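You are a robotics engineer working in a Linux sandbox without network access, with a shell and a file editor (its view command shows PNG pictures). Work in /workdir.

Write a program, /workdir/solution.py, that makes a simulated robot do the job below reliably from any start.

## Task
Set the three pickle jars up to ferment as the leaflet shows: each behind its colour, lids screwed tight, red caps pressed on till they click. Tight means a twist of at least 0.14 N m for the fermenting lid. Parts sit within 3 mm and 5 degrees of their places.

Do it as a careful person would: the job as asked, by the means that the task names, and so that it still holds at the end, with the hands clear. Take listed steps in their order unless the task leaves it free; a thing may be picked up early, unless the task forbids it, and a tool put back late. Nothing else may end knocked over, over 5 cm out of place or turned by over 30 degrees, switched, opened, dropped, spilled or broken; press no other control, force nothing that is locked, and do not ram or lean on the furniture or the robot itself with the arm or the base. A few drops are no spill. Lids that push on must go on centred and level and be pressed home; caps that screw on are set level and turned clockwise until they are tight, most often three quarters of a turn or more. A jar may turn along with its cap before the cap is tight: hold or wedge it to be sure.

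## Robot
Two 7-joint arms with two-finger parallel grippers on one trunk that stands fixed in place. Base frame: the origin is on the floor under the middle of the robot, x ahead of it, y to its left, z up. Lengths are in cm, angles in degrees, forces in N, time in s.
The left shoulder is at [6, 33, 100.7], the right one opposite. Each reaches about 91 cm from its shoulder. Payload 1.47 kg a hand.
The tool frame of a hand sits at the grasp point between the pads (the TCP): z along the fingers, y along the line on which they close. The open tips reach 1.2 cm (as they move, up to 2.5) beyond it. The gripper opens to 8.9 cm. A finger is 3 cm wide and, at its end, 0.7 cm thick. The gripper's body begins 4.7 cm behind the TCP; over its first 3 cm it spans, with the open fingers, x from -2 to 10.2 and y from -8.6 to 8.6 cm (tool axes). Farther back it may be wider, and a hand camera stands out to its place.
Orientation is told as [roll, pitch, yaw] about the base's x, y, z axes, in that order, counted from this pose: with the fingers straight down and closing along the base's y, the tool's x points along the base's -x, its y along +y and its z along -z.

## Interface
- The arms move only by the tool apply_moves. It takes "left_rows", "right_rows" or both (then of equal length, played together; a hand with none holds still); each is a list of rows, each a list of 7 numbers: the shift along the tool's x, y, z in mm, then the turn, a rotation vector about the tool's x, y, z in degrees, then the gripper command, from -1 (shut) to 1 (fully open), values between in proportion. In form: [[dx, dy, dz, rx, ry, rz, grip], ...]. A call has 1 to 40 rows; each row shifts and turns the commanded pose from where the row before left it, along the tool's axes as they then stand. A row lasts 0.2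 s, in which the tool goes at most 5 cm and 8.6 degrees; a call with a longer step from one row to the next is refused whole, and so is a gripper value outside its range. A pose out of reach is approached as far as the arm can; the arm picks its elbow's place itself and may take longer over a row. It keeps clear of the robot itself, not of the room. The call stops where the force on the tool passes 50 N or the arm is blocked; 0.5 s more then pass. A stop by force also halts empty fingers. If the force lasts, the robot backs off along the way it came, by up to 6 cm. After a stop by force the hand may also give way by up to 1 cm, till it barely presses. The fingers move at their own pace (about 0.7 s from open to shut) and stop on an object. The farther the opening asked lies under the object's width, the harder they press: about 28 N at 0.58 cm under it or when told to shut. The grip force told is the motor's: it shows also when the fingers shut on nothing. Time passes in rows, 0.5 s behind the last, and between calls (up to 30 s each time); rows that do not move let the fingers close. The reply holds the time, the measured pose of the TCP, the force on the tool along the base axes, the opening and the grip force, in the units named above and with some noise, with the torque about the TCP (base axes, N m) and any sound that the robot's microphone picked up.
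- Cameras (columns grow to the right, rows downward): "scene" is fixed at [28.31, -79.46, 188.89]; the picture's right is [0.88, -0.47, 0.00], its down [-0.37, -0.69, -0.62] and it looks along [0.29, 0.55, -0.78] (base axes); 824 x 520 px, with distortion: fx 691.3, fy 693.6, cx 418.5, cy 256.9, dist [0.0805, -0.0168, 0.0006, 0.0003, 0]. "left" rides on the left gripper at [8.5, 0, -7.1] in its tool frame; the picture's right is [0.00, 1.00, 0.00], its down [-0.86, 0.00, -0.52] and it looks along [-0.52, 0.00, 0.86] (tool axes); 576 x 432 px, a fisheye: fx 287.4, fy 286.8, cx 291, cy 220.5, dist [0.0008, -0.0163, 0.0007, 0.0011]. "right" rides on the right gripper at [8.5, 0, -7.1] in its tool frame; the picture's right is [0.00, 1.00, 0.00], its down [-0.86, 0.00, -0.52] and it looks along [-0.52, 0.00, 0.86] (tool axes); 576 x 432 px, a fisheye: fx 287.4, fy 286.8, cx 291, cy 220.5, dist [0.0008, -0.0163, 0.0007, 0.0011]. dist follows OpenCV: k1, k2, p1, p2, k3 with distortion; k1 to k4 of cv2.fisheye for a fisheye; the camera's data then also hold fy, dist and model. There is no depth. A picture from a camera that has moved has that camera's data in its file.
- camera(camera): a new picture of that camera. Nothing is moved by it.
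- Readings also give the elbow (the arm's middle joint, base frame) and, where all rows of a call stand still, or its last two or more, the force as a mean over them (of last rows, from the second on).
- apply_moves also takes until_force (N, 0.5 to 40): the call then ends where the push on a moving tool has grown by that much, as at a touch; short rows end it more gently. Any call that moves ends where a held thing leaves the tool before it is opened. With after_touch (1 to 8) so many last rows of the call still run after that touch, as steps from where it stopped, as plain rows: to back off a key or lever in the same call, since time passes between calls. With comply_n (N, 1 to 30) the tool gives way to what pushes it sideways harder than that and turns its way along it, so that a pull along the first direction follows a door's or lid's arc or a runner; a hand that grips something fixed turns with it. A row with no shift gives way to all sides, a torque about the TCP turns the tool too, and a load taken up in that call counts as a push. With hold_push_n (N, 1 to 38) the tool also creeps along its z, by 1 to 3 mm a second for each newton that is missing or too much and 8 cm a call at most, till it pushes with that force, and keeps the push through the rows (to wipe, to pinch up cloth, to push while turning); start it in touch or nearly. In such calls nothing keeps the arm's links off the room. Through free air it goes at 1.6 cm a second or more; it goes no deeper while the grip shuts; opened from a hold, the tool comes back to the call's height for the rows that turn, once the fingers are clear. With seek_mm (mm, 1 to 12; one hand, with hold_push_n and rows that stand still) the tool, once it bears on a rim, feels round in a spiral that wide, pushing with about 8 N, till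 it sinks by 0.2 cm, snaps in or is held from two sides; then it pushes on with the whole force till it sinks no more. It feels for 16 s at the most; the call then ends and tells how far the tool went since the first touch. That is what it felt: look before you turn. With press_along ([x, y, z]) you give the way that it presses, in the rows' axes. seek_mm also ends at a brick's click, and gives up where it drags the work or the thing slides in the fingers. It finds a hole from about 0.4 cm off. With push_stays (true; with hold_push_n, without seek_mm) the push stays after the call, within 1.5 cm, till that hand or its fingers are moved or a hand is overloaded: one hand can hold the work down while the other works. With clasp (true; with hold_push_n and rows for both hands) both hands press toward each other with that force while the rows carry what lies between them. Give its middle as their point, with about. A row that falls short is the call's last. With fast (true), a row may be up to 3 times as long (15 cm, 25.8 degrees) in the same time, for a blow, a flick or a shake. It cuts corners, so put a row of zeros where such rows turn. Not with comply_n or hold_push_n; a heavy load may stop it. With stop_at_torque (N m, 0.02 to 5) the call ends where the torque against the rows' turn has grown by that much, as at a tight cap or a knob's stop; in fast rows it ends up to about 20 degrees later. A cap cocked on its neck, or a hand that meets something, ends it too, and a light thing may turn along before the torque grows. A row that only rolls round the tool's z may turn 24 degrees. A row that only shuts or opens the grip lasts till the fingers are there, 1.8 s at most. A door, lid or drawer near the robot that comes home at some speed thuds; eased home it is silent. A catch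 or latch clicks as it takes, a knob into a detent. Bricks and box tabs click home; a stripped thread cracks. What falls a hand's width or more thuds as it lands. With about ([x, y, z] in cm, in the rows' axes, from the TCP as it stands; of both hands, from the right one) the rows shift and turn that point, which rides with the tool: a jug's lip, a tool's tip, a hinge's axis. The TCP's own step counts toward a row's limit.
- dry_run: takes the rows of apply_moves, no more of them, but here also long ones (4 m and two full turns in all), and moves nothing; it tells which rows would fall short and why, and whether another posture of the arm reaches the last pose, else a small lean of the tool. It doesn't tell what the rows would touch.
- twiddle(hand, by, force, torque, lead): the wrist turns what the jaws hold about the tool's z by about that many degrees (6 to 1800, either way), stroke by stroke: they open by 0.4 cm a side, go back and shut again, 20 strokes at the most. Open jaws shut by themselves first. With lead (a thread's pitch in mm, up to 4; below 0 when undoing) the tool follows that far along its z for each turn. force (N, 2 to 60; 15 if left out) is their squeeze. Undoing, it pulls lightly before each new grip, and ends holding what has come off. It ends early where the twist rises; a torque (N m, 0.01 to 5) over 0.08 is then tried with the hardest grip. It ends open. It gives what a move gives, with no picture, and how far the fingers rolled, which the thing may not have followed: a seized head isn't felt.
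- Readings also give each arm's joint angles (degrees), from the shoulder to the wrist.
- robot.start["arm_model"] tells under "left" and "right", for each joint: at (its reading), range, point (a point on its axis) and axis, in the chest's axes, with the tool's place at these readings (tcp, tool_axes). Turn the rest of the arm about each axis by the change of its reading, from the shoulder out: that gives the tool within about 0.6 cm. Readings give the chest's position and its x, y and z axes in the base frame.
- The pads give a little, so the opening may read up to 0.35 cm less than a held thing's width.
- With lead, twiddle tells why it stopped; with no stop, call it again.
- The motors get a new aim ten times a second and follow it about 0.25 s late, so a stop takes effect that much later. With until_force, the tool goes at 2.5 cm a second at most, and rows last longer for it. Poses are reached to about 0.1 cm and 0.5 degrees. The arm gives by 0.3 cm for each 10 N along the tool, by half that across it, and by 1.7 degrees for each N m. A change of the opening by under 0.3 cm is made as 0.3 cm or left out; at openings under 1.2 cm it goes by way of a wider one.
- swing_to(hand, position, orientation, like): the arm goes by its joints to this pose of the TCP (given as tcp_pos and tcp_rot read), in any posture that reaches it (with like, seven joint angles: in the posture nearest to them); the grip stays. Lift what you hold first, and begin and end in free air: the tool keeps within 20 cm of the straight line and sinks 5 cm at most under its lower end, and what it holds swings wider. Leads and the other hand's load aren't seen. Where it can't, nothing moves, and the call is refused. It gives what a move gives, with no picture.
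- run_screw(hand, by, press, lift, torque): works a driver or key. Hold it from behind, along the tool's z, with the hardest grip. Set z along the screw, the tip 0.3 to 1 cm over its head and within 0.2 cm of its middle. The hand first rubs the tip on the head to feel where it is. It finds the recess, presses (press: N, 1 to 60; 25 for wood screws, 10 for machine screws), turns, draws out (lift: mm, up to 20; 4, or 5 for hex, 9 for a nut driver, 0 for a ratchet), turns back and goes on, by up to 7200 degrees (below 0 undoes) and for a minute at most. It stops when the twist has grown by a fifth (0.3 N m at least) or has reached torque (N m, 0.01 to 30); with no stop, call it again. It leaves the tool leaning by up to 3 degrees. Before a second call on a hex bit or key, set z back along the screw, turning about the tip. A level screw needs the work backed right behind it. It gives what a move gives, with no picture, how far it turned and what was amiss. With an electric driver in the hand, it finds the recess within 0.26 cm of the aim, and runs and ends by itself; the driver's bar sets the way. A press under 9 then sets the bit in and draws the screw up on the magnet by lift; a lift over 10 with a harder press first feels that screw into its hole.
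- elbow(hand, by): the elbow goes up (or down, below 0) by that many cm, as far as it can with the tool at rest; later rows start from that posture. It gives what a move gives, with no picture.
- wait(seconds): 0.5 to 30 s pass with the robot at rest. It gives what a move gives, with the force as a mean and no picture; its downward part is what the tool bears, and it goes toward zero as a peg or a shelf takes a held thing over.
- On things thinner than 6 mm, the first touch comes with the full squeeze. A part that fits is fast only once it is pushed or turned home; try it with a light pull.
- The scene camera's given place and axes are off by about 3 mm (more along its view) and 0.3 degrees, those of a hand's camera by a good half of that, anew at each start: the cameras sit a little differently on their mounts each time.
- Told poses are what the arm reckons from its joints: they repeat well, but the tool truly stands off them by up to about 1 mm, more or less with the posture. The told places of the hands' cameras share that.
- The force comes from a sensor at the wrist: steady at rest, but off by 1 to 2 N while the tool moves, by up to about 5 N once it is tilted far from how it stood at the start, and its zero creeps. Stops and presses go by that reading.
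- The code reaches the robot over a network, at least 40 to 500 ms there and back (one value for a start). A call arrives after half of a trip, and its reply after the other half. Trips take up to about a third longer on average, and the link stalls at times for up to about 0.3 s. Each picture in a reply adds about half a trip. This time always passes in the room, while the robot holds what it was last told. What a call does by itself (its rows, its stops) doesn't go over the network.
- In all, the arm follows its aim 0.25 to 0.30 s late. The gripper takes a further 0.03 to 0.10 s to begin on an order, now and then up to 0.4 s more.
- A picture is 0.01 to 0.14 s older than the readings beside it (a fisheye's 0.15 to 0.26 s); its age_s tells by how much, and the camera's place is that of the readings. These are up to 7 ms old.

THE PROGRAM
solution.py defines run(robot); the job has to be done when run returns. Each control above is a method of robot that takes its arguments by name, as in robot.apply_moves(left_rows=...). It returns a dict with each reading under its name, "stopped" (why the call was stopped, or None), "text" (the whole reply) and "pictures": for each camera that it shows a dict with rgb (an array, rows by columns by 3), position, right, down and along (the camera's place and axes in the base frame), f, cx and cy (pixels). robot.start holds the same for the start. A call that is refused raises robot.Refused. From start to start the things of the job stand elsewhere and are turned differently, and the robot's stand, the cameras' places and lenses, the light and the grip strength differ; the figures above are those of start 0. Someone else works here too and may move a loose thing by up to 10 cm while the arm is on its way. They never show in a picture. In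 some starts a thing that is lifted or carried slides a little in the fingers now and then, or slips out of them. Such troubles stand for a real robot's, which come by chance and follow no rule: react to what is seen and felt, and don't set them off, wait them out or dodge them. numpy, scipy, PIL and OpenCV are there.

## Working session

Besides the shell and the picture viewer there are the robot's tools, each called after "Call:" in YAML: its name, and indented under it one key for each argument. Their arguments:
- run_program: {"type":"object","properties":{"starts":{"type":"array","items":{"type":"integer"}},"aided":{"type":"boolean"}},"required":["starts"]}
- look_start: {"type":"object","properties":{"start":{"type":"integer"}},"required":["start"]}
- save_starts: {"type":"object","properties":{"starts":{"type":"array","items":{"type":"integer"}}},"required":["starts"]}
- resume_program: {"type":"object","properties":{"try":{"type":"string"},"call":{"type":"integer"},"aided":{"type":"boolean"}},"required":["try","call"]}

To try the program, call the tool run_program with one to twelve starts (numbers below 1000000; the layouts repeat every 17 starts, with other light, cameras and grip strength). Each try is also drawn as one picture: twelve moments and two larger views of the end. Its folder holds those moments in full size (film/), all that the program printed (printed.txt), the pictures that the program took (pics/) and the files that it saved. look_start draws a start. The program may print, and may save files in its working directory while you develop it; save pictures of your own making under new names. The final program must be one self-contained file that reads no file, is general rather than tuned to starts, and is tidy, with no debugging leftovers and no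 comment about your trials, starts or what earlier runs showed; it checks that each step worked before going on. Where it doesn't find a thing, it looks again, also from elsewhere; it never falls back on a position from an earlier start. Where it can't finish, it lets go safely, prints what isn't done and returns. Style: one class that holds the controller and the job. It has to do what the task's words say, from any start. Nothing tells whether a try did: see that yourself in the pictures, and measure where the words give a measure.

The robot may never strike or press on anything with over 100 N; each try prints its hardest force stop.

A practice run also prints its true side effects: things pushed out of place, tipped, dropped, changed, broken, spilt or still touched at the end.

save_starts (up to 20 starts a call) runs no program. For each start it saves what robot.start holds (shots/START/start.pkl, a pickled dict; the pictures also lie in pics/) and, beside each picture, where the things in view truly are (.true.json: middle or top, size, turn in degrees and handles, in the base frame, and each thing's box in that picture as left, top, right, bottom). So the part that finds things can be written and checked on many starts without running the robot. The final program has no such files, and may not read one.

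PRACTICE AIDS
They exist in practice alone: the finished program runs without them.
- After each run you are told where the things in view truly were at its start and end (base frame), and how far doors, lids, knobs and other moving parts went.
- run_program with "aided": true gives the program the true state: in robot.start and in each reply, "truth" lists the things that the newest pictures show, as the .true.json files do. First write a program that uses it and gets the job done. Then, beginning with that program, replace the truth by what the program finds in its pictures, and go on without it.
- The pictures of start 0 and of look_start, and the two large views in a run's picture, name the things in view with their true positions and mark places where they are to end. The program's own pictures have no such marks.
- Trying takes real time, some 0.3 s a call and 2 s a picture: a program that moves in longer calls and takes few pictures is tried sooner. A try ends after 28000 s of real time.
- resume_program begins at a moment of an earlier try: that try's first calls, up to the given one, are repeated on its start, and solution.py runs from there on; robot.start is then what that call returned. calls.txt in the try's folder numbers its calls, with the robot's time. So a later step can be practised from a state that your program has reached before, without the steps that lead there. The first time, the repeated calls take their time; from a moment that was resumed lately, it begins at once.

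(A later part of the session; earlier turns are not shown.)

```bash
cd /workdir && cat dev/src/c_fit.py
```

```text
# ---------------------------------------------------------------- outlines and pose fitting

def circle(radius, z, count=40):
    """Edge samples, each a point, a direction along the edge and a direction out of the shape."""
    a = np.linspace(0, 2 * np.pi, count, endpoint=False)
    outward = np.stack([np.cos(a), np.sin(a), 0 * a], 1)
    return np.stack([radius * outward + z * Z, np.cross(Z, outward), outward], 1)


def rectangle(centre, half_x, half_y, corner=0.2, step=0.5):
    sides = []
    for out, along, depth, half in ((X, Y, half_x, half_y - corner), (Y, X, half_y, half_x - corner)):
        for sign in (1, -1):
            mid = np.array(centre) + sign * depth * out
            sides.append(line_edge(mid - half * along, mid + half * along, sign * out, int(2 * half / step) + 1))
    return np.vstack(sides)


def inverted(edges):
    return edges * [[1], [1], [-1]]


def facing(edges, eye):
    return np.sum((eye - edges[:, 0]) * edges[:, 2], 1) > 0


def thin_line(edges, eye):
    """Both flanks of a line that is about a pixel wide."""
    across = 0.0028 * np.cross(edges[:, 1], eye - edges[:, 0])
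    return np.vstack([np.stack([edges[:, 0] + s * across, edges[:, 1], s * unit(across)], 1) for s in (1, -1)])


def cylinder_sides(eye, r0, z0, r1, z1, count):
    distance = np.hypot(*eye[:2])
    radius = r0 + (r1 - r0) * (eye[2] - z0) / (z1 - z0)
    if distance < 1.05 * abs(radius) + 0.12 * abs(eye[2] - z0):
        return np.zeros((0, 3, 3))
    outs = [turn((heading(eye) + s * np.degrees(np.arccos(radius / distance))) * Z)[:, 0] for s in (1, -1)]
    return np.vstack([line_edge(r0 * out + z0 * Z, r1 * out + z1 * Z, out, count) for out in outs])


def cylinder(eye, radius, z0, z1, count=40):
    """The silhouette of a solid cylinder."""
    edges = [cylinder_sides(eye, radius, z0, radius, z1, int(count * (z1 - z0) / (8 * radius)) + 1)]
    for z, seen in ((z0, eye[2] < z0), (z1, eye[2] > z1)):
        rim = circle(radius, z, count)
        rim = rim[facing(rim, eye) != seen]
        rim[:, 2, 2] = 1 if z == z1 else -1
        edges.append(rim)
    return np.vstack(edges)


def outline(part, eye):
    """The edges of a part that show from an eye point in its frame, by the filter that finds them."""
    if part.kind == "cap":
        return {"red": cylinder(eye, 1.94, -0.05, 1.39, 56)}
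    if part.kind == "float" and hasattr(part, "capped"):
        return {"murky": cylinder_sides(eye, 1.05, 1.0, 1.05, 2.6, 20)}
    if part.kind == "float":
        return {"green": circle(1.05, 3.55) if hasattr(part, "stacked") else cylinder(eye, 1.03, -0.08, 3.5)}
    if part.kind == "lid":
        rim = circle(2.84, 1.57, 64)
        return {"pale": np.vstack([rim[~facing(rim, eye)], inverted(cylinder(eye, 1.1, 1.66, 2.58, 28))])}
    if part.kind == "airlock":
        rim, floor, mark = circle(1.69, 9.38, 48), circle(1.68, 3.93, 32), circle(1.71, 6.51, 72)
        if eye[2] - 9.4 > 0.6 * np.hypot(*eye[:2]):
            edges = [rim, inverted(circle(1.51, 9.4, 24)), floor[facing(floor, eye * [0.5, 0.5, 1])]]
        else:
            edges = [rim[facing(rim, eye) != (eye[2] > 9.4)] + [0 * Z, 0 * Z, Z],
                     cylinder_sides(eye, 0.6, 3.15, 1.6, 3.75, 4)]
        edges.append(cylinder_sides(eye, 1.67, 3.9, 1.68, 9.3, 20))
        if eye[2] < 1.6 * np.hypot(*eye[:2]):
            edges.append(cylinder_sides(eye, 0.45, 0.1, 0.45, 1.6, 8))
        lid = circle(2.84, 0.67, 96 if hasattr(part, "with_lid") else 0)
        return {"glassy": np.vstack(edges), "pale": lid[~facing(lid, eye)],
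                "dark line": thin_line(mark[facing(mark, 0.7 * eye)], eye)}
    if part.kind == "jar":
        corners = circle(1.07, 7.1, 20)
        corners = corners[np.abs(corners[:, 0, :2]).min(1) > 0.1]
        corners[:, 0, :2] += 1.55 * np.sign(corners[:, 0, :2])
        top = np.vstack([rectangle(7.1 * Z, 2.62, 2.62, 1.07, 0.3), corners])
        edges = [top[~facing(top, eye)]]
        for corner in box_points((-1.57, 1.57), (-1.57, 1.57), (0, 0))[::2]:
            sides = cylinder_sides(eye - corner, 1.07, 1.0, 1.07, 7.0, 10) + [corner, 0 * Z, 0 * Z]
            edges.append(sides[np.all(sides[:, 2, :2] * corner[:2] > 0, 1)])
        return {part.colour: np.vstack(edges)}
    if part.kind == "stand":
        places = POCKET_PITCH * np.arange(-1, 2)
        edges = {colour: rectangle((x, -3.68, 3.43), 3.24, 1.14) for colour, x in zip(COLOURS, places)}
        pockets = [rectangle((x, POCKET_BACK, 3.4), 3.03, 3.03) for x in places]
        return {**edges, "light": inverted(np.vstack(pockets))}
    if part.kind == "leaflet":
        sides = [line_edge((s * 21, 0, 0), (s * 21, 1.5, 2.6), s * X, 6) for s in (1, -1)]
        return {"pale": np.vstack([line_edge(-21 * X, 21 * X, -Y, 60), *sides])}
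    if part.kind == "mat":
        top, foot = (rectangle(z * Z, 13.0, 12.0, step=1.0) for z in (1, 0))
        return {"warm": inverted(np.vstack([top[~facing(top, eye)], foot[facing(foot, eye)]]))}
    holes = [inverted(circle(0.5, 2.1, 10)) + [x * X, 0 * Z, 0 * Z] for x in (-7.5, 0, 7.5)]
    return {"light": np.vstack([rectangle(2.1 * Z, 11.0, 1.85, step=0.8), *holes])}


def match_edges(part, view, reach):
    """For each visible outline point: where it is, its normal, the edge's offset and its quality."""
    found = []
    for name, edges in outline(part, (view.pos - part.p) @ part.R).items():
        edges = edges @ part.R.T
        edges = edges[visible(view, part.p + edges[:, 0])] if len(edges) else edges
        if len(edges):
            points = part.p + edges[:, 0]
            pixels, normals = edge_normals(view, points, edges[:, 1], edges[:, 2])
            pixels += BLOOM * normals
            found.append((points, normals, *find_edges(filtered(view, name), pixels, normals, reach)))
    return [np.concatenate(column) for column in zip(*found)]


def is_shown(part, views):
    """Whether enough of a part's outline is in sight to measure it."""
    return sum(len(found[0]) for found in (match_edges(part, view, 2) for view in views) if found) > 8


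def near_views(part, views, most=4):
    """The nearest views that show the part."""
    near = [view for view in views if visible(view, part.p + HEIGHT[part.kind] * part.R[:, 2:].T)[0]]
    return sorted(near, key=lambda view: np.linalg.norm(view.pos - part.p))[:most]


def fit_pose(part, views, shift, twist, axes=np.eye(3), reaches=(6, 4, 3, 2, 2)):
    """Moves a part's outline onto the edges; shift and twist tell its doubt along the given axes."""
    doubt = np.r_[shift, twist, 0.7] + 1e-4
    prior, change, start = np.diag(doubt ** -2.0), np.zeros(7), part
    for reach in reaches:
        A, b = prior.copy(), -prior @ change
        for view in views:
            found = match_edges(part, view, reach)
            if found:
                points, normals, offset, quality = found
                slope = pixel_gradient(view, points, normals)
                J = np.c_[slope @ axes, np.radians(np.cross(points - middle(part), slope)) @ axes,
                          np.ones(len(points))]
                offset = offset - change[6]
                weighted = J.T * quality ** 2 / (1 + (2.5 * offset / reach) ** 2)
                A, b = A + weighted @ J, b + weighted @ offset
        change += np.linalg.solve(A, b)
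        R = turn(axes @ change[3:6]) @ start.R
        part = moved(start, middle(start) + axes @ change[:3] - R[:, 2] * HEIGHT[part.kind] / 2, R)
    part.score = agreement(part, views)
    return part


def agreement(part, views):
    """The share of a part's visible outline that lies on clean edges."""
    found = [match_edges(part, view, 2) for view in views]
    marks = [quality * np.exp(-(offset / 2) ** 2) for _, _, offset, quality in filter(None, found)]
    return sum(m.sum() for m in marks) / (sum(map(len, marks)) + 4)


# ---------------------------------------------------------------- searching the table

CELL = 0.2
CORNER = np.array([44.0, -54.0])
GRID = (300, 610)


def plane_points(z, window=np.s_[:, :]):
    cells = np.moveaxis(np.indices(GRID, np.float32), 0, -1)[window]
    return np.dstack([CORNER + CELL * cells, np.full(cells.shape[:2], z)])


def plane_average(views, z, measure):
    """The mean over the views of something measured on their pictures laid onto a level plane."""
    total, weights = 0.0, np.full((*GRID, 1), 0.02, np.float32)
    for view in views:
        i, j = ((view.pos[:2] - CORNER) / CELL).astype(int)
        window = np.s_[max(i - 130, 0):i + 130, max(j - 130, 0):j + 130]
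        points = plane_points(z, window)
        pixels = project(view, points)
        weight = ((sample(view.clear, pixels) > 0.99) * unit(view.pos - points)[..., 2] ** 4)[..., None]
        value = measure(view, pixels)
        total = total + np.zeros((*GRID, value.shape[2]), np.float32)
        total[window] += weight * value
        weights[window] += weight
    return total / weights


def plane_edges(views, z, name):
    """The direction in which a filter falls off, long where the views agree on an edge in the plane."""
    def falls(view, pixels):
        image = cv2.GaussianBlur(sample(filtered(view, name), pixels), (0, 0), 0.7)
        slope = np.dstack(np.gradient(image))
        return -slope / (np.linalg.norm(slope, axis=2, keepdims=True) + 1.5)
    return plane_average(views, z, falls)


# For each way that a kind can rest: the height of its telling edges, and the turns to try.
STANDING = {"cap": (1.2, [0]), "float": (3.4, [0]), "lid": (1.7, [0]), "airlock": (9.4, [0]),
            "jar": (7.0, range(0, 90, 10)), "stand": (3.4, range(-135, -44, 3)),
            "rack": (2.1, range(-135, -44, 3)), "mat": (1.0, range(0, 180, 3)),
            "leaflet": (0.0, np.arange(-135, -44, 1.5))}
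LYING = {"float": (1.1, range(0, 180, 15)), "airlock": (1.7, range(0, 360, 8))}


def candidates(blank_part, views, ground, lying, count):
    """The poses on a level ground at which a part's outline from above best meets the edges."""
    height, yaws = (LYING if lying else STANDING)[blank_part.kind]
    tipped = turn(90 * Y) if lying else np.eye(3)
    centre = HEIGHT[blank_part.kind] / 2 * Z
    shape = {name: edges for name, edges in outline(blank_part, centre + 300 * tipped[2]).items()
             if len(edges) and name != "dark line"}
    fields = {name: plane_edges(views, ground + height, name) for name in shape}
    size = int(max(np.linalg.norm(((edges[:, 0] - centre) @ tipped.T)[:, :2], axis=1).max()
                   for edges in shape.values()) / CELL) + 2
    best, best_yaw = np.zeros(GRID, np.float32), np.zeros(GRID)
    for yaw in yaws:
        R, score = turn(yaw * Z) @ tipped, 0
        for name, edges in shape.items():
            outward = unit((edges[:, 2] @ R.T)[:, :2])
            cells = np.round((((edges[:, 0] - centre) @ R.T)[:, :2] + 0.08 * outward) / CELL).astype(int) + size
            kernel = np.zeros((2 * size + 1, 2 * size + 1, 2), np.float32)
            np.add.at(kernel, tuple(cells.T), outward / sum(map(len, shape.values())))
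            score = score + sum(cv2.filter2D(fields[name][..., k], -1, kernel[..., k]) for k in (0, 1))
        best_yaw[score > best] = yaw
        best = np.maximum(best, score)
    poses = []
    while len(poses) < count and best.max() > 0.1:
        i, j = np.unravel_index(best.argmax(), GRID)
        R = turn(best_yaw[i, j] * Z) @ tipped
        mid = np.r_[CORNER + CELL * np.array([i, j]), ground + (height if lying else centre[2])]
        poses.append(moved(blank_part, mid - R @ centre, R))
        cv2.circle(best, (int(j), int(i)), 12, 0, -1)
    return poses


def fit_resting(part, views, rise=0.5):
    """Refines the pose of a part that rests on something; rise is the doubt about its height."""
    if is_lying(part):
        return fit_pose(part, views, (3, 3, rise), (0, rise, 20), turn(heading(part.R[:, 2]) * Z))
    if part.kind == "cap" and len(views) > 2:
        tipped = fit_pose(part, views, (3, 3, rise), (15, 15, 0))
        if angle_between(tipped.R[:, 2], Z) > 10:
            return tipped
    return fit_pose(part, views, (3, 3, rise), (0, 0, 0 if part.kind in ROUND else 20))


# Middle and half width of the hue, and the range of the saturation, of each kind of surface.
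TINT = {"cap": (3, 13, 0.5, 1), "float": (53, 22, 0.25, 1), "lid": (0, 180, 0, 0.36),
        "airlock": (0, 180, 0, 0.38), "leaflet": (0, 180, 0, 0.42),
        "purple": (324, 38, 0.1, 1), "orange": (23, 14, 0.2, 1), "green": (85, 38, 0.1, 1)}
LEAST_SCORE = 0.34
LEAST_FIND = {"jar": 0.34, "lid": 0.45, "airlock": 0.28, "float": 0.39, "cap": 0.34}
LABEL_CONTRAST = 1.9


def right_colour(part, views):
    name = part.colour or part.kind
    if name not in TINT:
        return True
    if part.kind == "leaflet":
        spots = np.linspace((-19, 0.6, 1.0), (19, 0.6, 1.0), 20)
    elif part.kind == "airlock" or is_lying(part):
        spots = circle(0.5 * RADIUS[part.kind], 0.53 * HEIGHT[part.kind], 12)[:, 0]
    else:
        spots = circle(0.7 * RADIUS[part.kind], STANDING[part.kind][0], 12)[:, 0]
    points = part.p + spots @ part.R.T
    rgb = np.median(np.vstack([sample(view.rgb, project(view, points)) for view in views[:3]]), 0)
    hue, saturation, _ = cv2.cvtColor(rgb[None, None], cv2.COLOR_RGB2HSV)[0, 0]
    mid, spread, low, high = TINT[name]
    return abs(wrap(hue - mid)) <= spread and low <= saturation <= high


def spine(part):
    """Points along the thick stretch of a part's axis."""
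    shares = (0.55, 0.7, 0.85) if part.kind == "airlock" else (0.25, 0.5, 0.75)
    return part.p + HEIGHT[part.kind] * np.outer(shares, part.R[:, 2])


def overlaps(part, other):
    """Whether a part would take the place of another thing, seen from above."""
    x, y, _ = (middle(part) - other.p) @ other.R
    if other.kind == "leaflet":
        return abs(x) < 22 and y > -0.5
    if other.kind == "mat":
        return part.kind == "mat" and np.hypot(x, y) < 23
    if part.kind not in RADIUS:
        return False
    if other.kind in ("stand", "rack"):
        sunk = np.vstack(solids(part))[:, 2].min() < other.p[2] + HEIGHT[other.kind] - 0.6
        return sunk and abs(x) < 12 and abs(y) < (5 if other.kind == "stand" else 1)
    gap = np.linalg.norm(spine(part)[:, None, :2] - spine(other)[:, :2], axis=2).min()
    return gap < 0.75 * (RADIUS[part.kind] + RADIUS[other.kind])


def search(kind, colour, count, views, grounds, known):
    """Finds up to count parts of a kind that rest on one of the grounds, beside the known things."""
    trials, found = [], []
    for lying in (False, True)[:1 + (kind in LYING)]:
        for ground in grounds:
            for part in candidates(Record(kind=kind, colour=colour), views, ground, lying, 2 * count + 6):
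                near = near_views(part, views)
                if near and not any(overlaps(part, other) for other in known) and right_colour(part, near):
                    trials.append(fit_resting(part, near))
    for part in sorted(trials, key=lambda part: -part.score):
        clear = part.score > LEAST_FIND.get(kind, 0.22)
        if clear and len(found) < count and not any(overlaps(part, other) for other in known + found):
            found.append(part)
    return found


def label_contrast(jar, views, jars):
    """How much paler the label's band is than the rest of a jar's -y side, in the best view of it."""
    bands = [jar.p + box_points((-1.2, 1.2), (-2.9, -2.9), zs, 0.25) @ jar.R.T
             for zs in ((4.0, 5.4), (6.4, 6.8), (2.6, 3.0))]
    contrasts = []
    for view in views:
        ray = view.pos - bands[0].mean(0)
        line = bands[0].mean(0) + np.outer(np.linspace(0, 2.5, 8), ray / ray[2])
        hidden = any(np.abs((line - other.p) @ other.R)[:, :2].max(1).min() < 2.8 for other in jars)
        if unit(ray) @ jar.R[:, 1] < -0.22 and not hidden and visible(view, np.vstack(bands)).all():
            label, above, below = (sample(view.rgb, project(view, band)).min(1).mean() + 4 for band in bands)
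            contrasts.append(label / np.sqrt(above * below))
    return max(contrasts, default=LABEL_CONTRAST)


def face_label(jar, views, jars):
    """The jar with its frame turned so that its label lies on the -y side, like the stand's colours."""
    turns = [moved(jar, jar.p, jar.R @ turn(angle * Z)) for angle in (0, 90, 180, 270)]
    contrasts = [label_contrast(turned, views, jars) for turned in turns]
    return changed(turns[np.argmax(contrasts)], sure=max(contrasts) > 1.2 * LABEL_CONTRAST)


def end_shade(part, views, top):
    """How bright one end of a lying float is beside its side, or None if no view shows that end."""
    end, outward = part.p + top * HEIGHT["float"] * part.R[:, 2], (2 * top - 1) * part.R[:, 2]
    points = np.array([end + 0.1 * Z, middle(part) + RADIUS["float"] * Z])
    shades = [np.divide(*sample(view.rgb, project(view, points))[:, 1] + 1) for view in views
              if 0.4 < unit(view.pos - end) @ outward < 0.85 and visible(view, points).all()]
    return np.percentile(shades, 25) if shades else None


def open_end_down(part, views):
    """A lying float with its foot at the darker end, which is the open one."""
    foot, top = (end_shade(part, views, top) or 0.16 for top in (False, True))
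    if foot > top:
        part = moved(part, part.p + HEIGHT["float"] * part.R[:, 2], turn(180 * Z) @ part.R)
    part.sure = min(foot, top) < 0.1
    return part


def cloth_heaps(views, table):
    """The cells of the table that heaps of yellow cloth cover."""
    def yellow(view, pixels):
        return np.float32(sample(filtered(view, "green"), pixels) > 0.13 * sample(view.rgb, pixels)[..., 1])[..., None]

    share = cv2.blur(plane_average(views, table + 2, yellow), (9, 9))
    return cv2.morphologyEx(np.uint8(share > 0.4), cv2.MORPH_OPEN, disc(4.5)) > 0


def disc(radius):
    return cv2.getStructuringElement(cv2.MORPH_ELLIPSE, (2 * int(round(radius / CELL)) + 1,) * 2)


def fit_widely(part, views):
    """Fits an upright part whose height is known and whose place may be a little off."""
    best = fit_resting(part, views, rise=0.05)
    for offset in circle(0.7, 0.0, 6)[:, 0]:
        if best.score < 0.5:
            trial = fit_resting(moved(part, part.p + offset, part.R), views, rise=0.05)
            best = max(best, trial, key=lambda seen: seen.score)
    return best


def fit_held(held, views, lead):
    """The pose in the tool frame of a held part; another pose must beat the given one by a lead."""
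    up, pads = views[-1].R[2], (finger_reach(views[-1].width) - 1.5) * Z
    axes = np.array([np.cross(Y, up), Y, up]).T
    views = [changed(view, pos=(view.pos - view.p) @ view.R, axes=view.axes @ view.R, p=0 * Z, R=np.eye(3))
             for view in views]

    def fits(slides, pitches, shift, twist, reaches=(5, 3, 2, 2)):
        for slide, pitch in product(slides, pitches):
            start = moved(held, pads + turn(pitch * Y) @ (held.p - pads) - slide * up, turn(pitch * Y) @ held.R)
            yield fit_pose(start, views, shift, twist, axes, reaches)

    steady = best = fit_pose(held, views, (0.04, 0.04, 0.15), (0, 0, 0), views[-1].axes.T, (5, 3, 2, 2))
    slid = fits((0, 0.5, 1.0), (0,), (0.03, 0.04, 0.5), (0, 0, 0))
    turned = fits((0, 0.7), (0, -6, 6, -14, 14), (0.1, 0.04, 0.5), (0, 4, 0))
    askew = fits((0, 0.7, 1.4, 2.1, 2.8), (0, -8, 8), (0.4, 0.3, 0.5), (4, 4, 2), (8, 5, 3, 2, 2))
    for trials, least, enough in ((slid, lead / 3, 1.0), (turned, lead, 1.0), (askew, 0.17, 0.42)):
        rival = max(trials, key=lambda seen: seen.score) if best.score < enough else best
        if rival.score > best.score + least:
            best = rival
    if best is steady:
        return changed(held, score=steady.score)
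    between = best.p + (pads - best.p) @ best.R[:, 2] * best.R[:, 2]
    return moved(best, best.p - between * Y, best.R)
```

```bash
cd /workdir && cat dev/src/d_plan.py dev/src/e_next.py
```

```text
# ---------------------------------------------------------------- room for the hand

SHOULDER = {"left": np.array([6.0, 33.0, 100.7]), "right": np.array([6.0, -33.0, 100.7])}
UPPER_ARM, FOREARM, WRIST_OFFSET, FLANGE = 29.8, 35.1, 7.6, 24.7
LONGEST_STRETCH, WIDEST_TWIST = 63.8, 150.0
JAW_ROOM = 0.9
MARGINS = (0.2, 0.6, 1.2, 2.0)
SLABS = {"stand": (12.5, 5.5), "rack": (11.0, 1.85), "mat": (13.0, 12.0)}


def solids(part):
    """Convex pieces of a thing as points in the base frame."""
    def drum(radius, z0, z1):
        return np.vstack([circle(radius, z, 16)[:, 0] for z in (z0, (z0 + z1) / 2, z1)])

    if part.kind in SLABS:
        x, y = SLABS[part.kind]
        pieces = [box_points((-x, x), (-y, y), (0, HEIGHT[part.kind]))]
    elif part.kind == "jar":
        corners = box_points((-2.1, 2.1), (-2.1, 2.1), (0, 0))[::2]
        pieces = [np.vstack([drum(0.8, 0, 8.3) + corner for corner in corners]), drum(2.6, 8.3, 10)]
    elif part.kind == "lid":
        pieces = [drum(2.9, 0, 1.7), drum(1.0, 1.7, 2.7)]
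    elif part.kind == "airlock":
        pieces = [drum(0.7, 0, 3.1), drum(1.7 if is_lying(part) else 1.9, 3.1, 9.4)]
    else:
        pieces = [drum(RADIUS[part.kind], 0, HEIGHT[part.kind])]
    return [part.p + piece @ part.R.T for piece in pieces]


def height_maps(floor, things):
    """How high things stand over each cell, widened by each of the margins."""
    heights = floor.copy()
    for thing in things:
        if thing.kind == "leaflet":
            x, y, _ = np.moveaxis((plane_points(0) - thing.p) @ thing.R, -1, 0)
            slope = thing.p[2] + np.minimum(1.0 + 1.9 * y, 28)
            heights = np.float32(np.where((np.abs(x) < 22) & (y > -0.3), np.maximum(slope, heights), heights))
            continue
        for piece in solids(thing):
            hull = cv2.convexHull(np.round((piece[:, 1::-1] - CORNER[::-1]) / CELL).astype(np.int32))
            heights = np.maximum(heights, cv2.fillConvexPoly(np.zeros_like(heights), hull, piece[:, 2].max()))
    return np.stack([cv2.dilate(heights, disc(margin)) for margin in MARGINS], -1)


def below(maps, points):
    """For each point and each margin, the height of what lies under it."""
    cells = np.clip(((points[:, :2] - CORNER) / CELL + 0.5).astype(int), 0, np.array(GRID) - 1)
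    return maps[cells[:, 0], cells[:, 1]]


def depths(maps, points):
    """For each margin, how far the points would have to rise to be clear."""
    return (below(maps, points) - points[:, 2:]).max(0)


@lru_cache(maxsize=None)
def hand_points(*widths):
    """Points on the fingers at these openings, and a little outside the hand, camera and wrist."""
    boxes = [((-2.5, 3.5), (-5.4, 5.4), (-10, -4.3), 1.5), ((-4.2, 4.2), (-4.9, 4.9), (-21, -8), 2),
             ((-6, -4), (-2, 2), (-12, -7.7), 2), ((4, 11.3), (-2.3, 2.3), (-13, -6), 2),
             ((-6, 6), (-6, 6), (-32, -20), 2.4)]
    return np.vstack([box_points(*box) for box in boxes] + [p for w in widths for p in finger_pieces(w, 0.9)])


def tool_at(model, reply, joints):
    """The pose of an arm's tool at some joint angles."""
    p, R, chest = np.array(model["tcp"]), np.array(model["tool_axes"]).T, np.array(reply["chest axes"]).T
    for angle, point, axis in list(zip(joints - model["at"], model["point"], model["axis"]))[::-1]:
        turning = turn(angle * np.array(axis))
        p, R = point + turning @ (p - point), turning @ R
    return reply["chest position"] + chest @ p, chest @ R


def wrist_frame(hand, p, z):
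    """The tool axes at which the last joint is at its middle, and the place of the wrist."""
    flange = p - FLANGE * z
    outward = unit((flange - SHOULDER[hand]) * [1, 1, 0]) + 0.5 * Z
    x = unit(outward - (outward @ z) * z)
    return np.array([x, np.cross(z, x), z]).T, flange - WRIST_OFFSET * x


def posture(hand, p, R):
    """How far the arm is stretched, and how far its last joint is twisted."""
    frame, wrist = wrist_frame(hand, p, R[:, 2])
    return np.linalg.norm(wrist - SHOULDER[hand]), heading(R[:, 0] @ frame)


def bends_back(hand, p, R):
    """Whether the hand is so flat beside the forearm that the wrist may end up bent back."""
    arm = wrist_frame(hand, p, R[:, 2])[1] - SHOULDER[hand]
    cosine = (arm @ arm + FOREARM ** 2 - UPPER_ARM ** 2) / (2 * FOREARM * np.linalg.norm(arm))
    return angle_between(R[:, 2], Z) < max(angle_between(arm, Z) + np.degrees(np.arccos(min(cosine, 1))) + 12, 130)


def reaches_bent_back(hand, p, R):
    x, y, z = (p - FLANGE * R[:, 2] - SHOULDER[hand]) @ R
    return np.hypot(np.hypot(x, y) + WRIST_OFFSET, z) < LONGEST_STRETCH - 1


def pose_cost(hand, p, R, width, maps, rise=5.0, room=JAW_ROOM):
    """The price of gripping or letting go at a pose; infinite where the hand cannot be."""
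    stretch, twist = posture(hand, p, R)
    if stretch > LONGEST_STRETCH or abs(twist) > WIDEST_TWIST:
        return np.inf
    stretch = max(stretch, posture(hand, p + rise * Z, R)[0])
    if stretch > LONGEST_STRETCH:
        return np.inf
    points = p + hand_points(width, width + room) @ R.T
    if R[2, 2] > -0.7:
        points = np.vstack([points, wrist_frame(hand, p, R[:, 2])[1] + box_points((-6, 6), (-6, 6), (-6, -6), 2.4)])
    blocked = depths(maps, points) > -0.1
    if blocked[0]:
        return np.inf
    return blocked @ [0, 6, 2, 0.7] + 0.3 * max(stretch - 60, (40 - stretch) / 4, 0) ** 2 + (twist / 70) ** 2


# ---------------------------------------------------------------- grasps

# The height on a part down to which the pads reach, and the leans of the hand from its axis, best first.
PAD_DOWN_TO = {"jar": 5.4, "lid": 0.3, "airlock": 5.5, "float": 2.1, "cap": 0.28}
UPRIGHT_LEANS = {"jar": (0, 8, 16, 24, 32, 42), "lid": (0, 8, 16, 24, 32, 40), "cap": (0, 8, 16, 24, 32, 40),
                 "airlock": (8, 68, 16, 0, 76, 28, 58, 42), "float": (12, 0, 24, 34, 44)}
LYING_LEANS = {"airlock": (72, 82, 62, 92, 102, 114, 126, 136), "float": (90, 82, 98, 74, 106, 116, 126)}


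def hold(part, lean, spin, higher=0.0, flip=0, bite=np.inf):
    """The part's pose in the tool frame when the hand leans from its axis and is spun round it."""
    R = aim(spin, lean).T
    axis, forward = R[:, 2], np.cross(R[:, 2], Y)
    radius = RADIUS[part.kind]

    def pad_extent(direction):
        return 1.25 * abs(direction[0]) + 1.65 * abs(direction[2]) + 0.25 * np.abs(direction).max()

    foot = (finger_reach(2 * radius) - 1.9) * Z - (pad_extent(axis) + PAD_DOWN_TO[part.kind] + higher) * axis
    if is_lying(part):
        past_axis = min(radius - 0.3 - (radius + 1.2) * abs(np.sin(np.radians(spin))), bite)
        foot = foot + max(pad_extent(forward) - past_axis, 0) * forward
    return moved(part, turn(flip * Z) @ foot, turn(flip * Z) @ R)


def tool_pose(held, p, R):
    """Where the tool is when the part that it holds is at a pose."""
    return p - R @ held.R.T @ held.p, R @ held.R.T


def grasp_pose(grasp):
    p, R = tool_pose(grasp.held, grasp.part.p, grasp.part.R)
    return p, turn(grasp.skew * Z) @ R


def ways_to_hold(part, anyhow):
    """Leans, spins, shifts along the axis, flips and bites; anyhow adds some that only serve to move it."""
    long = part.kind == "airlock"
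    if not is_lying(part):
        return UPRIGHT_LEANS[part.kind], range(0, 360, 90 if part.kind == "jar" else 15), (0, 1.6)[:1 + long], (0,)
    leans = LYING_LEANS[part.kind] + (53, 43, 143) * anyhow
    if long:
        return leans, (0, -8, 8, -16, 16), (0, -1.6, 1.6), (0, 180), (np.inf, 0.45)[:1 + anyhow]
    return leans, (0, -7, 7), (0, -1.8, -3.4)[:1 + 2 * anyhow], (0, 180)


def grasps(part, maps, anyhow=False, skew=0, pads_along=0 * Z):
    """Every way for either hand to take a part, cheapest first; fingers set askew turn it as they shut."""
    ways, room, cheapest = ways_to_hold(part, anyhow), JAW_ROOM + 0.11 * abs(skew), {}
    for way in product(*ways):
        lean, spin, higher, flip = way[:4]
        grasp = Record(part=part, lean=lean, held=hold(part, *way), skew=skew, room=room)
        p, R = grasp_pose(grasp)
        awkward = 0.2 * ways[0].index(lean) ** 2 + 12 * abs(R[2, 1]) + 0.5 * abs(higher) + flip / 180
        awkward += 12 * (R[:, 1] @ pads_along) ** 2 + sum(3 / bite for bite in way[4:])
        for hand in SHOULDER:
            cost = awkward + pose_cost(hand, p, R, 2 * RADIUS[part.kind], maps, room=room)
            cost += 1.5 * getattr(part, "mishaps", []).count((hand, lean)) ** 2
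            key = hand, lean, flip, spin * (part.kind == "jar")
            if cost < (cheapest[key].cost if key in cheapest else np.inf):
                cheapest[key] = changed(grasp, hand=hand, cost=cost)
    return sorted(cheapest.values(), key=lambda grasp: grasp.cost)


def best_move(options, p, attitudes, maps):
    """The cheapest pair of a grasp and an attitude in which to set the part down at p, or None."""
    best = None
    for grasp in options:
        if best and grasp.cost >= best.cost:
            break
        bent = bends_back(grasp.hand, *grasp_pose(grasp))
        for R in attitudes:
            tool = tool_pose(grasp.held, p, R)
            if tool[1][2, 2] < 0.3 and tool[1][2, 0] > -0.6:
                cost = grasp.cost + pose_cost(grasp.hand, *tool, 2 * RADIUS[grasp.part.kind], maps)
                if not reaches_bent_back(grasp.hand, *tool) and (bent or bends_back(grasp.hand, *tool)):
                    cost += 8
                if cost < (best.cost if best else np.inf):
                    best = Record(grasp=grasp, p=p, R=R, cost=cost)
    return best


def spun(step):
    return [turn(angle * Z) for angle in range(0, 360, step)]


# ---------------------------------------------------------------- ways through the air

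# The margin and the room below that a hand keeps, its detours, and what a step and a step over uneven
# ground cost beside a cm of height. Glass is carried low, round tall things rather than over them.
EMPTY = Record(margin=3, room=1.4, detours=(), step=0.4, uneven=0.0)
LOADED = Record(margin=2, room=0.9, detours=(), step=0.4, uneven=0.0)
WITH_JAR = Record(margin=1, room=0.9, detours=(0, -4, -7.5, -9.5, -13, 4, 8), step=0.06, uneven=0.12)


def leg(hand, start, end, bow=0):
    """Close steps from one pose to another, bowed to a side, with the last joint twisting evenly."""
    (p0, R0), (p1, R1) = start, end
    twists, poses = (posture(hand, p0, R0)[1], posture(hand, p1, R1)[1]), []
    turning = max(abs(twists[1] - twists[0]), angle_between(R0[:, 2], R1[:, 2]))
    for s in np.linspace(0, 1, 2 + int(max(np.linalg.norm([*(p1 - p0)[:2], 3 * bow]) / 1.2, turning / 4))):
        p = p0 + s * (p1 - p0) + bow * np.sin(np.pi * s) * unit(np.cross(Z, p1 - p0))
        frame = wrist_frame(hand, p, unit((1 - s) * R0[:, 2] + s * R1[:, 2]))[0]
        poses.append((p, frame @ turn(((1 - s) * twists[0] + s * twists[1]) * Z)))
    return poses


def tracks(hand, start, end, detours):
    """Ways from one pose to another: straight, bowed, and by way of sliding out between neighbours."""
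    def slid(pose, by):
        return pose[0] + by * turn(wrap(heading(pose[1][:, 1]), 90) * Z)[:, 0], pose[1]

    yield leg(hand, start, end)
    if np.linalg.norm((end[0] - start[0])[:2]) > 6:
        for bow in (5, -5, 10, -10):
            yield leg(hand, start, end, bow)
        for out, back in product(detours, repeat=2):
            first, last = slid(start, out), slid(end, back)
            yield leg(hand, start, first) + leg(hand, first, last)[1:-1] + leg(hand, last, end)


def route(hand, start, end, cloud, maps, style):
    """Poses from one to another that keep some points of the tool frame over everything, but low."""
    levels, routes = cloud @ start[1][2], []
    sole = cloud[levels < levels.min() + 0.8]
    for track in tracks(hand, start, end, style.detours):
        rises = [depths(maps, p + cloud @ R.T)[style.margin] + style.room for p, R in track]
        heights = roof([p[2] for p, _ in track] + np.maximum(rises, 0))
        poses = [(np.r_[p[:2], z], R) for (p, R), z in zip(track, heights)]
        excess = max(posture(hand, *pose)[0] for pose in poses) - LONGEST_STRETCH
        steps = sum(style.step + style.uneven * (np.ptp(below(maps, p + sole @ R.T)[:, 0]) > 1.3) for p, R in poses)
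        routes.append((heights.max() + steps + 20 * max(excess, 0), poses))
    return min(routes, key=lambda pair: pair[0])[1] + [end]


def roof(heights):
    """The lowest arch over a row of heights."""
    corners = [0]
    while corners[-1] < len(heights) - 1:
        rises = heights[corners[-1] + 1:] - heights[corners[-1]]
        corners.append(corners[-1] + 1 + int(np.argmax(rises / np.arange(1, len(rises) + 1))))
    return np.interp(range(len(heights)), corners, heights[corners])

# ---------------------------------------------------------------- choosing the next move

ORDER = ("jar", "lid", "airlock", "float", "cap")
# Heights of a part's foot over the stand's: at its first touch, when it is let go, and in the end.
TOUCH = {"jar": 3.4, "lid": 11.0, "airlock": 12.3, "float": 19.9, "cap": 19.9}
RELEASE = {"jar": 1.0, "lid": 10.0, "airlock": 10.5, "float": 18.1, "cap": 18.7}
SEAT = {"jar": 1.0, "lid": 9.6, "airlock": 10.5, "float": 15.0, "cap": 18.7}
# Manners of taking a lying part, plainest first: whether any hold will do, and how far askew the fingers are.
MANNERS = [*product([False], (0, 35, -35)), *product([True], (0, 25, -25, 42, -42))]
NEIGHBOURHOOD = 14.0


def seat(scene, colour, kind, heights=SEAT):
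    """A part in its place over the pocket behind a colour."""
    local = [POCKET_PITCH * (COLOURS.index(colour) - 1), POCKET_BACK, heights[kind]]
    return Record(kind=kind, colour=colour if kind == "jar" else None, stacked=True,
                  p=scene.stand.p + scene.stand.R @ local, R=scene.stand.R)


def bearer(scene, colour):
    """The thing that takes the next part at a colour."""
    count = scene.built[colour]
    return changed(seat(scene, colour, ORDER[min(count, 3) - 1]), with_lid=True) if count else scene.stand


def obstacles(scene, loose=None, built=None):
    """Height maps of the scene with these loose parts, and so many parts stacked at each colour."""
    stacks = [seat(scene, colour, kind) for colour, count in (built or scene.built).items() for kind in ORDER[:count]]
    return height_maps(scene.floor, scene.fixed + [scene.stand] + stacks + (scene.loose if loose is None else loose))


def others(scene, *parts):
    return [other for other in scene.loose if all(other is not part for part in parts)]


def obstacles_at_its_turn(scene, part):
    rank = ORDER.index(part.kind)
    later = [other for other in scene.loose if ORDER.index(other.kind) > rank]
    return obstacles(scene, later, dict.fromkeys(COLOURS, rank + 1))


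def open_colours(scene, part):
    return [colour for colour in COLOURS
            if scene.built[colour] <= ORDER.index(part.kind) and part.colour in (None, colour)]


def seat_maps(scene, part, colour):
    """What is in the hand's way at a seat; the stack under the part itself is not."""
    rank = ORDER.index(part.kind)
    built = {c: 0 if c == colour else max(scene.built[c], rank) for c in COLOURS}
    return obstacles(scene, [other for other in others(scene, part) if ORDER.index(other.kind) >= rank], built)


def move_to_seat(scene, options, colour, maps):
    if not options:
        return None
    goal = seat(scene, colour, options[0].part.kind, RELEASE)
    move = best_move(options, goal.p, [goal.R] if goal.kind == "jar" else spun(15), maps)
    if move:
        move.colour = colour
    return move


def free_spots(scene, part, maps):
    """Level, empty places on the table or a mat, the handiest first."""
    room = 3.0 if part.kind in ("jar", "airlock") else 2.0
    top = cv2.dilate(maps[..., -1], disc(room))
    level = (top - cv2.erode(maps[..., 0], disc(room + 1)) < 0.1) & (top < scene.table + 1.5)
    things = np.array([thing.p for thing in scene.fixed + [scene.stand] if thing.kind != "leaflet"])
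    low, high = things[:, :2].min(0) - [11, 10], things[:, :2].max(0) + [0, 10]
    spots = [np.r_[point[:2], z] for point, z, flat in
             zip(*(array[::10, ::10].reshape(-1, *array.shape[2:]) for array in (plane_points(0), top, level)))
             if flat and np.all(point[:2] > low) and np.all(point[:2] < high)]
    handy = np.array([60.0, (part.p[1] + scene.stand.p[1]) / 2])
    spread = []
    for spot in sorted(spots, key=lambda spot: np.linalg.norm(spot[:2] - handy)):
        if all(np.linalg.norm(spot - other) > 5 for other in spread):
            spread.append(spot)
    return spread


def move_aside(scene, part, manners, away_from=None):
    """A move, in the first manner that allows it, that brings a part to a better place, or None."""
    maps = obstacles(scene, others(scene, part))
    options = (grasps(part, maps, *manner) for manner in (manners if is_lying(part) else MANNERS[:1]))
    return next(filter(None, (move_to_free_place(scene, part, some, away_from) for some in options)), None)


def move_to_free_place(scene, part, options, away_from=None, anywhere=False):
    """A move to a free place, best one from which the part can be taken straight to its seat, or None."""
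    if not options:
        return None
    now, later = obstacles(scene, others(scene, part)), obstacles_at_its_turn(scene, part)
    seats = {colour: seat_maps(scene, part, colour) for colour in open_colours(scene, part)}
    rests = [(0 * Z, [R]) for R in spun(15)] if part.kind == "jar" else [(0 * Z, spun(15))]
    if part.kind in LYING:
        tipped = [R @ turn(90 * Y) for R in spun(30)]
        rests += [(RADIUS[part.kind] * Z - HEIGHT[part.kind] / 2 * R[:, 2], [R]) for R in tipped]
    moves = []
    for spot in free_spots(scene, part, now):
        if away_from and np.linalg.norm((spot - middle(away_from))[:2]) < NEIGHBOURHOOD:
            continue
        for offset, attitudes in rests:
            move = best_move(options, spot + offset, attitudes, now)
            if move:
                resting = moved(part, move.p, move.R)
                again = grasps(resting, later)
                onward = [move_to_seat(scene, again, colour, maps) for colour, maps in seats.items()]
                if anywhere or any(onward):
                    wobbly = part.kind == "airlock" and not is_lying(resting)
                    move.cost += np.mean([step.cost if step else 15 for step in onward]) + 8 * wobbly
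                    move.colour = None
                    moves.append(move)
        if len(moves) >= 8:
            break
    return min(moves, key=lambda move: move.cost, default=None)


def nearest_rest(scene, grip, jar):
    """The level ground nearest to a pose on which a held jar can be left, or else the place that it came from."""
    maps, R = obstacles(scene), turn(heading(jar.R[:, 0]) * Z)
    sole = box_points((-2.9, 2.9), (-2.9, 2.9), (0, 0), 0.5) @ R.T
    for step in sorted(box_points((-14, 14), (-14, 14), (0, 0), 1.01)[::2], key=np.linalg.norm):
        ground = below(maps, jar.p + step + sole)[:, 0]
        p = np.r_[(jar.p + step)[:2], ground.max()]
        if np.ptp(ground) < 0.1 and p[2] < scene.table + 1.5:
            if pose_cost(grip.hand, *tool_pose(grip.held, p, R), 2 * RADIUS["jar"], maps) < np.inf:
                return Record(p=p, R=R)
    return grip.part


def lowest_cost(options):
    return options[0].cost if options else np.inf


def make_way(scene, part):
    """A move that takes a part, or else a neighbour that hems it in, to a better place by a plain grasp."""
    neighbours = [o for o in others(scene, part) if np.linalg.norm(middle(o) - middle(part)) < NEIGHBOURHOOD]
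    groups = [[o] for o in neighbours] + [list(pair) for pair in permutations(neighbours, 2)]
    for count, manner in enumerate(MANNERS if is_lying(part) else MANNERS[:1], 1):
        move = move_aside(scene, part, [manner])
        for group in groups:
            if not move and move_aside(changed(scene, loose=others(scene, *group)), part, [manner]):
                move = move_aside(scene, group[0], MANNERS[:count] if is_lying(part) else MANNERS, part)
        if move:
            return move
    return None


def next_move(scene, kind):
    """The next move toward seating the parts of a kind, or None if there is none."""
    for part in scene.loose:
        if part.kind != kind and not hasattr(part, "settled"):
            part.settled = True
            late = lowest_cost(grasps(part, obstacles_at_its_turn(scene, part)))
            now = lowest_cost(grasps(part, obstacles(scene, others(scene, part)))) if late > 6 else late
            move = make_way(scene, part) if late == np.inf or late > now + 5 else None
            if move and move.cost + 2 < late:
                del part.settled
                return move
    parts = [part for part in scene.loose if part.kind == kind and open_colours(scene, part)]
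    colours = [colour for colour in COLOURS if scene.built[colour] == ORDER.index(kind)]
    table = []
    for part in parts:
        options = grasps(part, obstacles(scene, others(scene, part)))
        table.append({colour: move_to_seat(scene, options, colour, seat_maps(scene, part, colour))
                      for colour in open_colours(scene, part)})
    table += [{}] * (len(colours) - len(table))
    plans = ([row.get(colour) for row, colour in zip(rows, colours)] for rows in permutations(table))
    plan = min(plans, key=lambda moves: sum(move.cost if move else 100 for move in moves))
    if any(plan):
        return min(filter(None, plan), key=lambda move: 2 * move.grasp.cost - move.cost
                   - 0.05 * np.linalg.norm(move.p - SHOULDER[move.grasp.hand]))
    return next(filter(None, (make_way(scene, part) for part in parts)), None)


def best_stroke(scene, colour, ready):
    """The hand, its lean and the longest run of clockwise spins for screwing a lid."""
    lid, strokes = seat(scene, colour, "lid"), []
    maps = seat_maps(scene, lid, colour)
    for hand, lean in product(SHOULDER, (0, 10, 20, 30)):
        held = hold(lid, lean, 0)
        runs = [[]]
        for spin in heading(lid.p - SHOULDER[hand]) + np.arange(120, -121, -10):
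            cost = pose_cost(hand, *tool_pose(held, lid.p, turn(spin * Z)), 2 * RADIUS["lid"], maps, rise=4.0)
            runs = runs[:-1] + [runs[-1] + [spin]] if cost < 8 else runs + [[]]
        spins = max(runs, key=len)
        if len(spins) > 2:
            strokes.append(Record(hand=hand, held=held, spins=spins,
                                  cost=lean / 8 + 36 / (len(spins) - 1) - (hand in ready)))
    if not strokes:
        raise RuntimeError("no hand can turn the lid")
    return min(strokes, key=lambda stroke: stroke.cost)


def best_press(scene, colour):
    """The hand, the place of its lowest finger edge from the TCP, and its axes for pressing a cap."""
    cap, presses = seat(scene, colour, "cap"), []
    maps = seat_maps(scene, cap, colour)
    for hand, lean, aside in product(SHOULDER, (8, 16, 24, 32, 40), (0, -25, 25)):
        R = aim(heading(cap.p - SHOULDER[hand]) + aside, lean)
        tip = R @ [-1.15, 0, finger_reach(0) - 0.35] - 0.35 * Z
        cost = pose_cost(hand, cap.p + HEIGHT["cap"] * Z - tip, R, 0.0, maps, rise=3.0)
        presses.append((cost + (lean / 18) ** 2, hand, tip, R))
    return min(presses, key=lambda press: press[0])[1:]


def read_stack(scene, colour, views):
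    """How many parts are stacked at a colour; it takes clearer signs to raise the count than to keep it."""
    for count in range(len(ORDER), 0, -1):
        top = seat(scene, colour, ORDER[count - 1])
        scores = [fit_resting(top, [view], rise=0.2).score for view in near_views(top, views, 5)]
        if max(scores, default=0) > (0.28 if count <= scene.built[colour] else 0.55):
            return count
    return 0


def float_offset(scene, colour, views):
    """How far a float hangs off the axis of the cap over it, going by views from the side."""
    directions, offsets = [], []
    for view in views:
        cap = fit_widely(seat(scene, colour, "cap"), [view])
        if cap.score < LEAST_SCORE:
            raise RuntimeError("a cap is not in its place")
        centred = changed(cap, kind="float", capped=True, p=cap.p + (SEAT["float"] - SEAT["cap"]) * Z)
        directions.append(unit(np.cross(Z, cap.p - view.pos)))
        axes = turn(heading(directions[-1]) * Z)
        offsets.append((fit_pose(centred, [view], (1, 0, 0), (0, 0, 0), axes).p - cap.p) @ directions[-1])
    return np.linalg.lstsq(directions, offsets, rcond=1e-3)[0]


def find_loose(scene, kind, colour, count, views):
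    """Up to count more parts of a kind on the table and the mats, or else on top of the stand or the rack."""
    known = [scene.stand] + scene.fixed + scene.loose
    found = search(kind, colour, count, views, [scene.table, scene.table + 1], known)
    if len(found) < count:
        shelves = [thing for thing in known if thing.kind in ("stand", "rack")]
        found += [part for part in search(kind, colour, count - len(found), views, [scene.table + 3.3], known + found)
                  if any(overlaps(moved(part, part.p - 4 * Z, part.R), shelf) for shelf in shelves)]
    return found


def read_scene(views, built):
    """All that the views show: the fixtures, how far each stack has got, and the loose parts."""
    stands = search("stand", None, 1, views, [TABLE_HEIGHT], [])
    if not stands:
        return None
    table = stands[0].p[2]
    fixed = search("leaflet", None, 1, views, [table + 0.5], [])
    fixed += [moved(mat, np.r_[mat.p[:2], table], mat.R) for mat in search("mat", None, 2, views, [table], fixed)]
    fixed += search("rack", None, 1, views, [table + 1], fixed)
    scene = Record(table=table, floor=np.float32(table + 8 * cloth_heaps(views, table)), stand=stands[0],
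                   fixed=fixed, loose=[], built=dict(built))
    for colour in COLOURS:
        scene.built[colour] = read_stack(scene, colour, views)
        jar = face_label(seat(scene, colour, "jar"), views, [seat(scene, other, "jar") for other in COLOURS])
        if scene.built[colour] == 1 and jar.sure and jar.R[:, 0] @ scene.stand.R[:, 0] < 0.5:
            scene.built[colour] = 0
            scene.loose.append(jar)
        elif scene.built[colour] == 0:
            scene.loose += find_loose(scene, "jar", colour, 1, views)
    scene.loose = [face_label(jar, views, scene.loose) for jar in scene.loose]
    for kind in ("lid", "cap", "float", "airlock"):
        count = sum(count <= ORDER.index(kind) for count in scene.built.values())
        if count:
            rest = [without(view, scene.loose) for view in views] if kind == "airlock" else views
            scene.loose += [open_end_down(part, views) if kind == "float" and is_lying(part) else part
                            for part in find_loose(scene, kind, None, count, rest)]
    return scene
```

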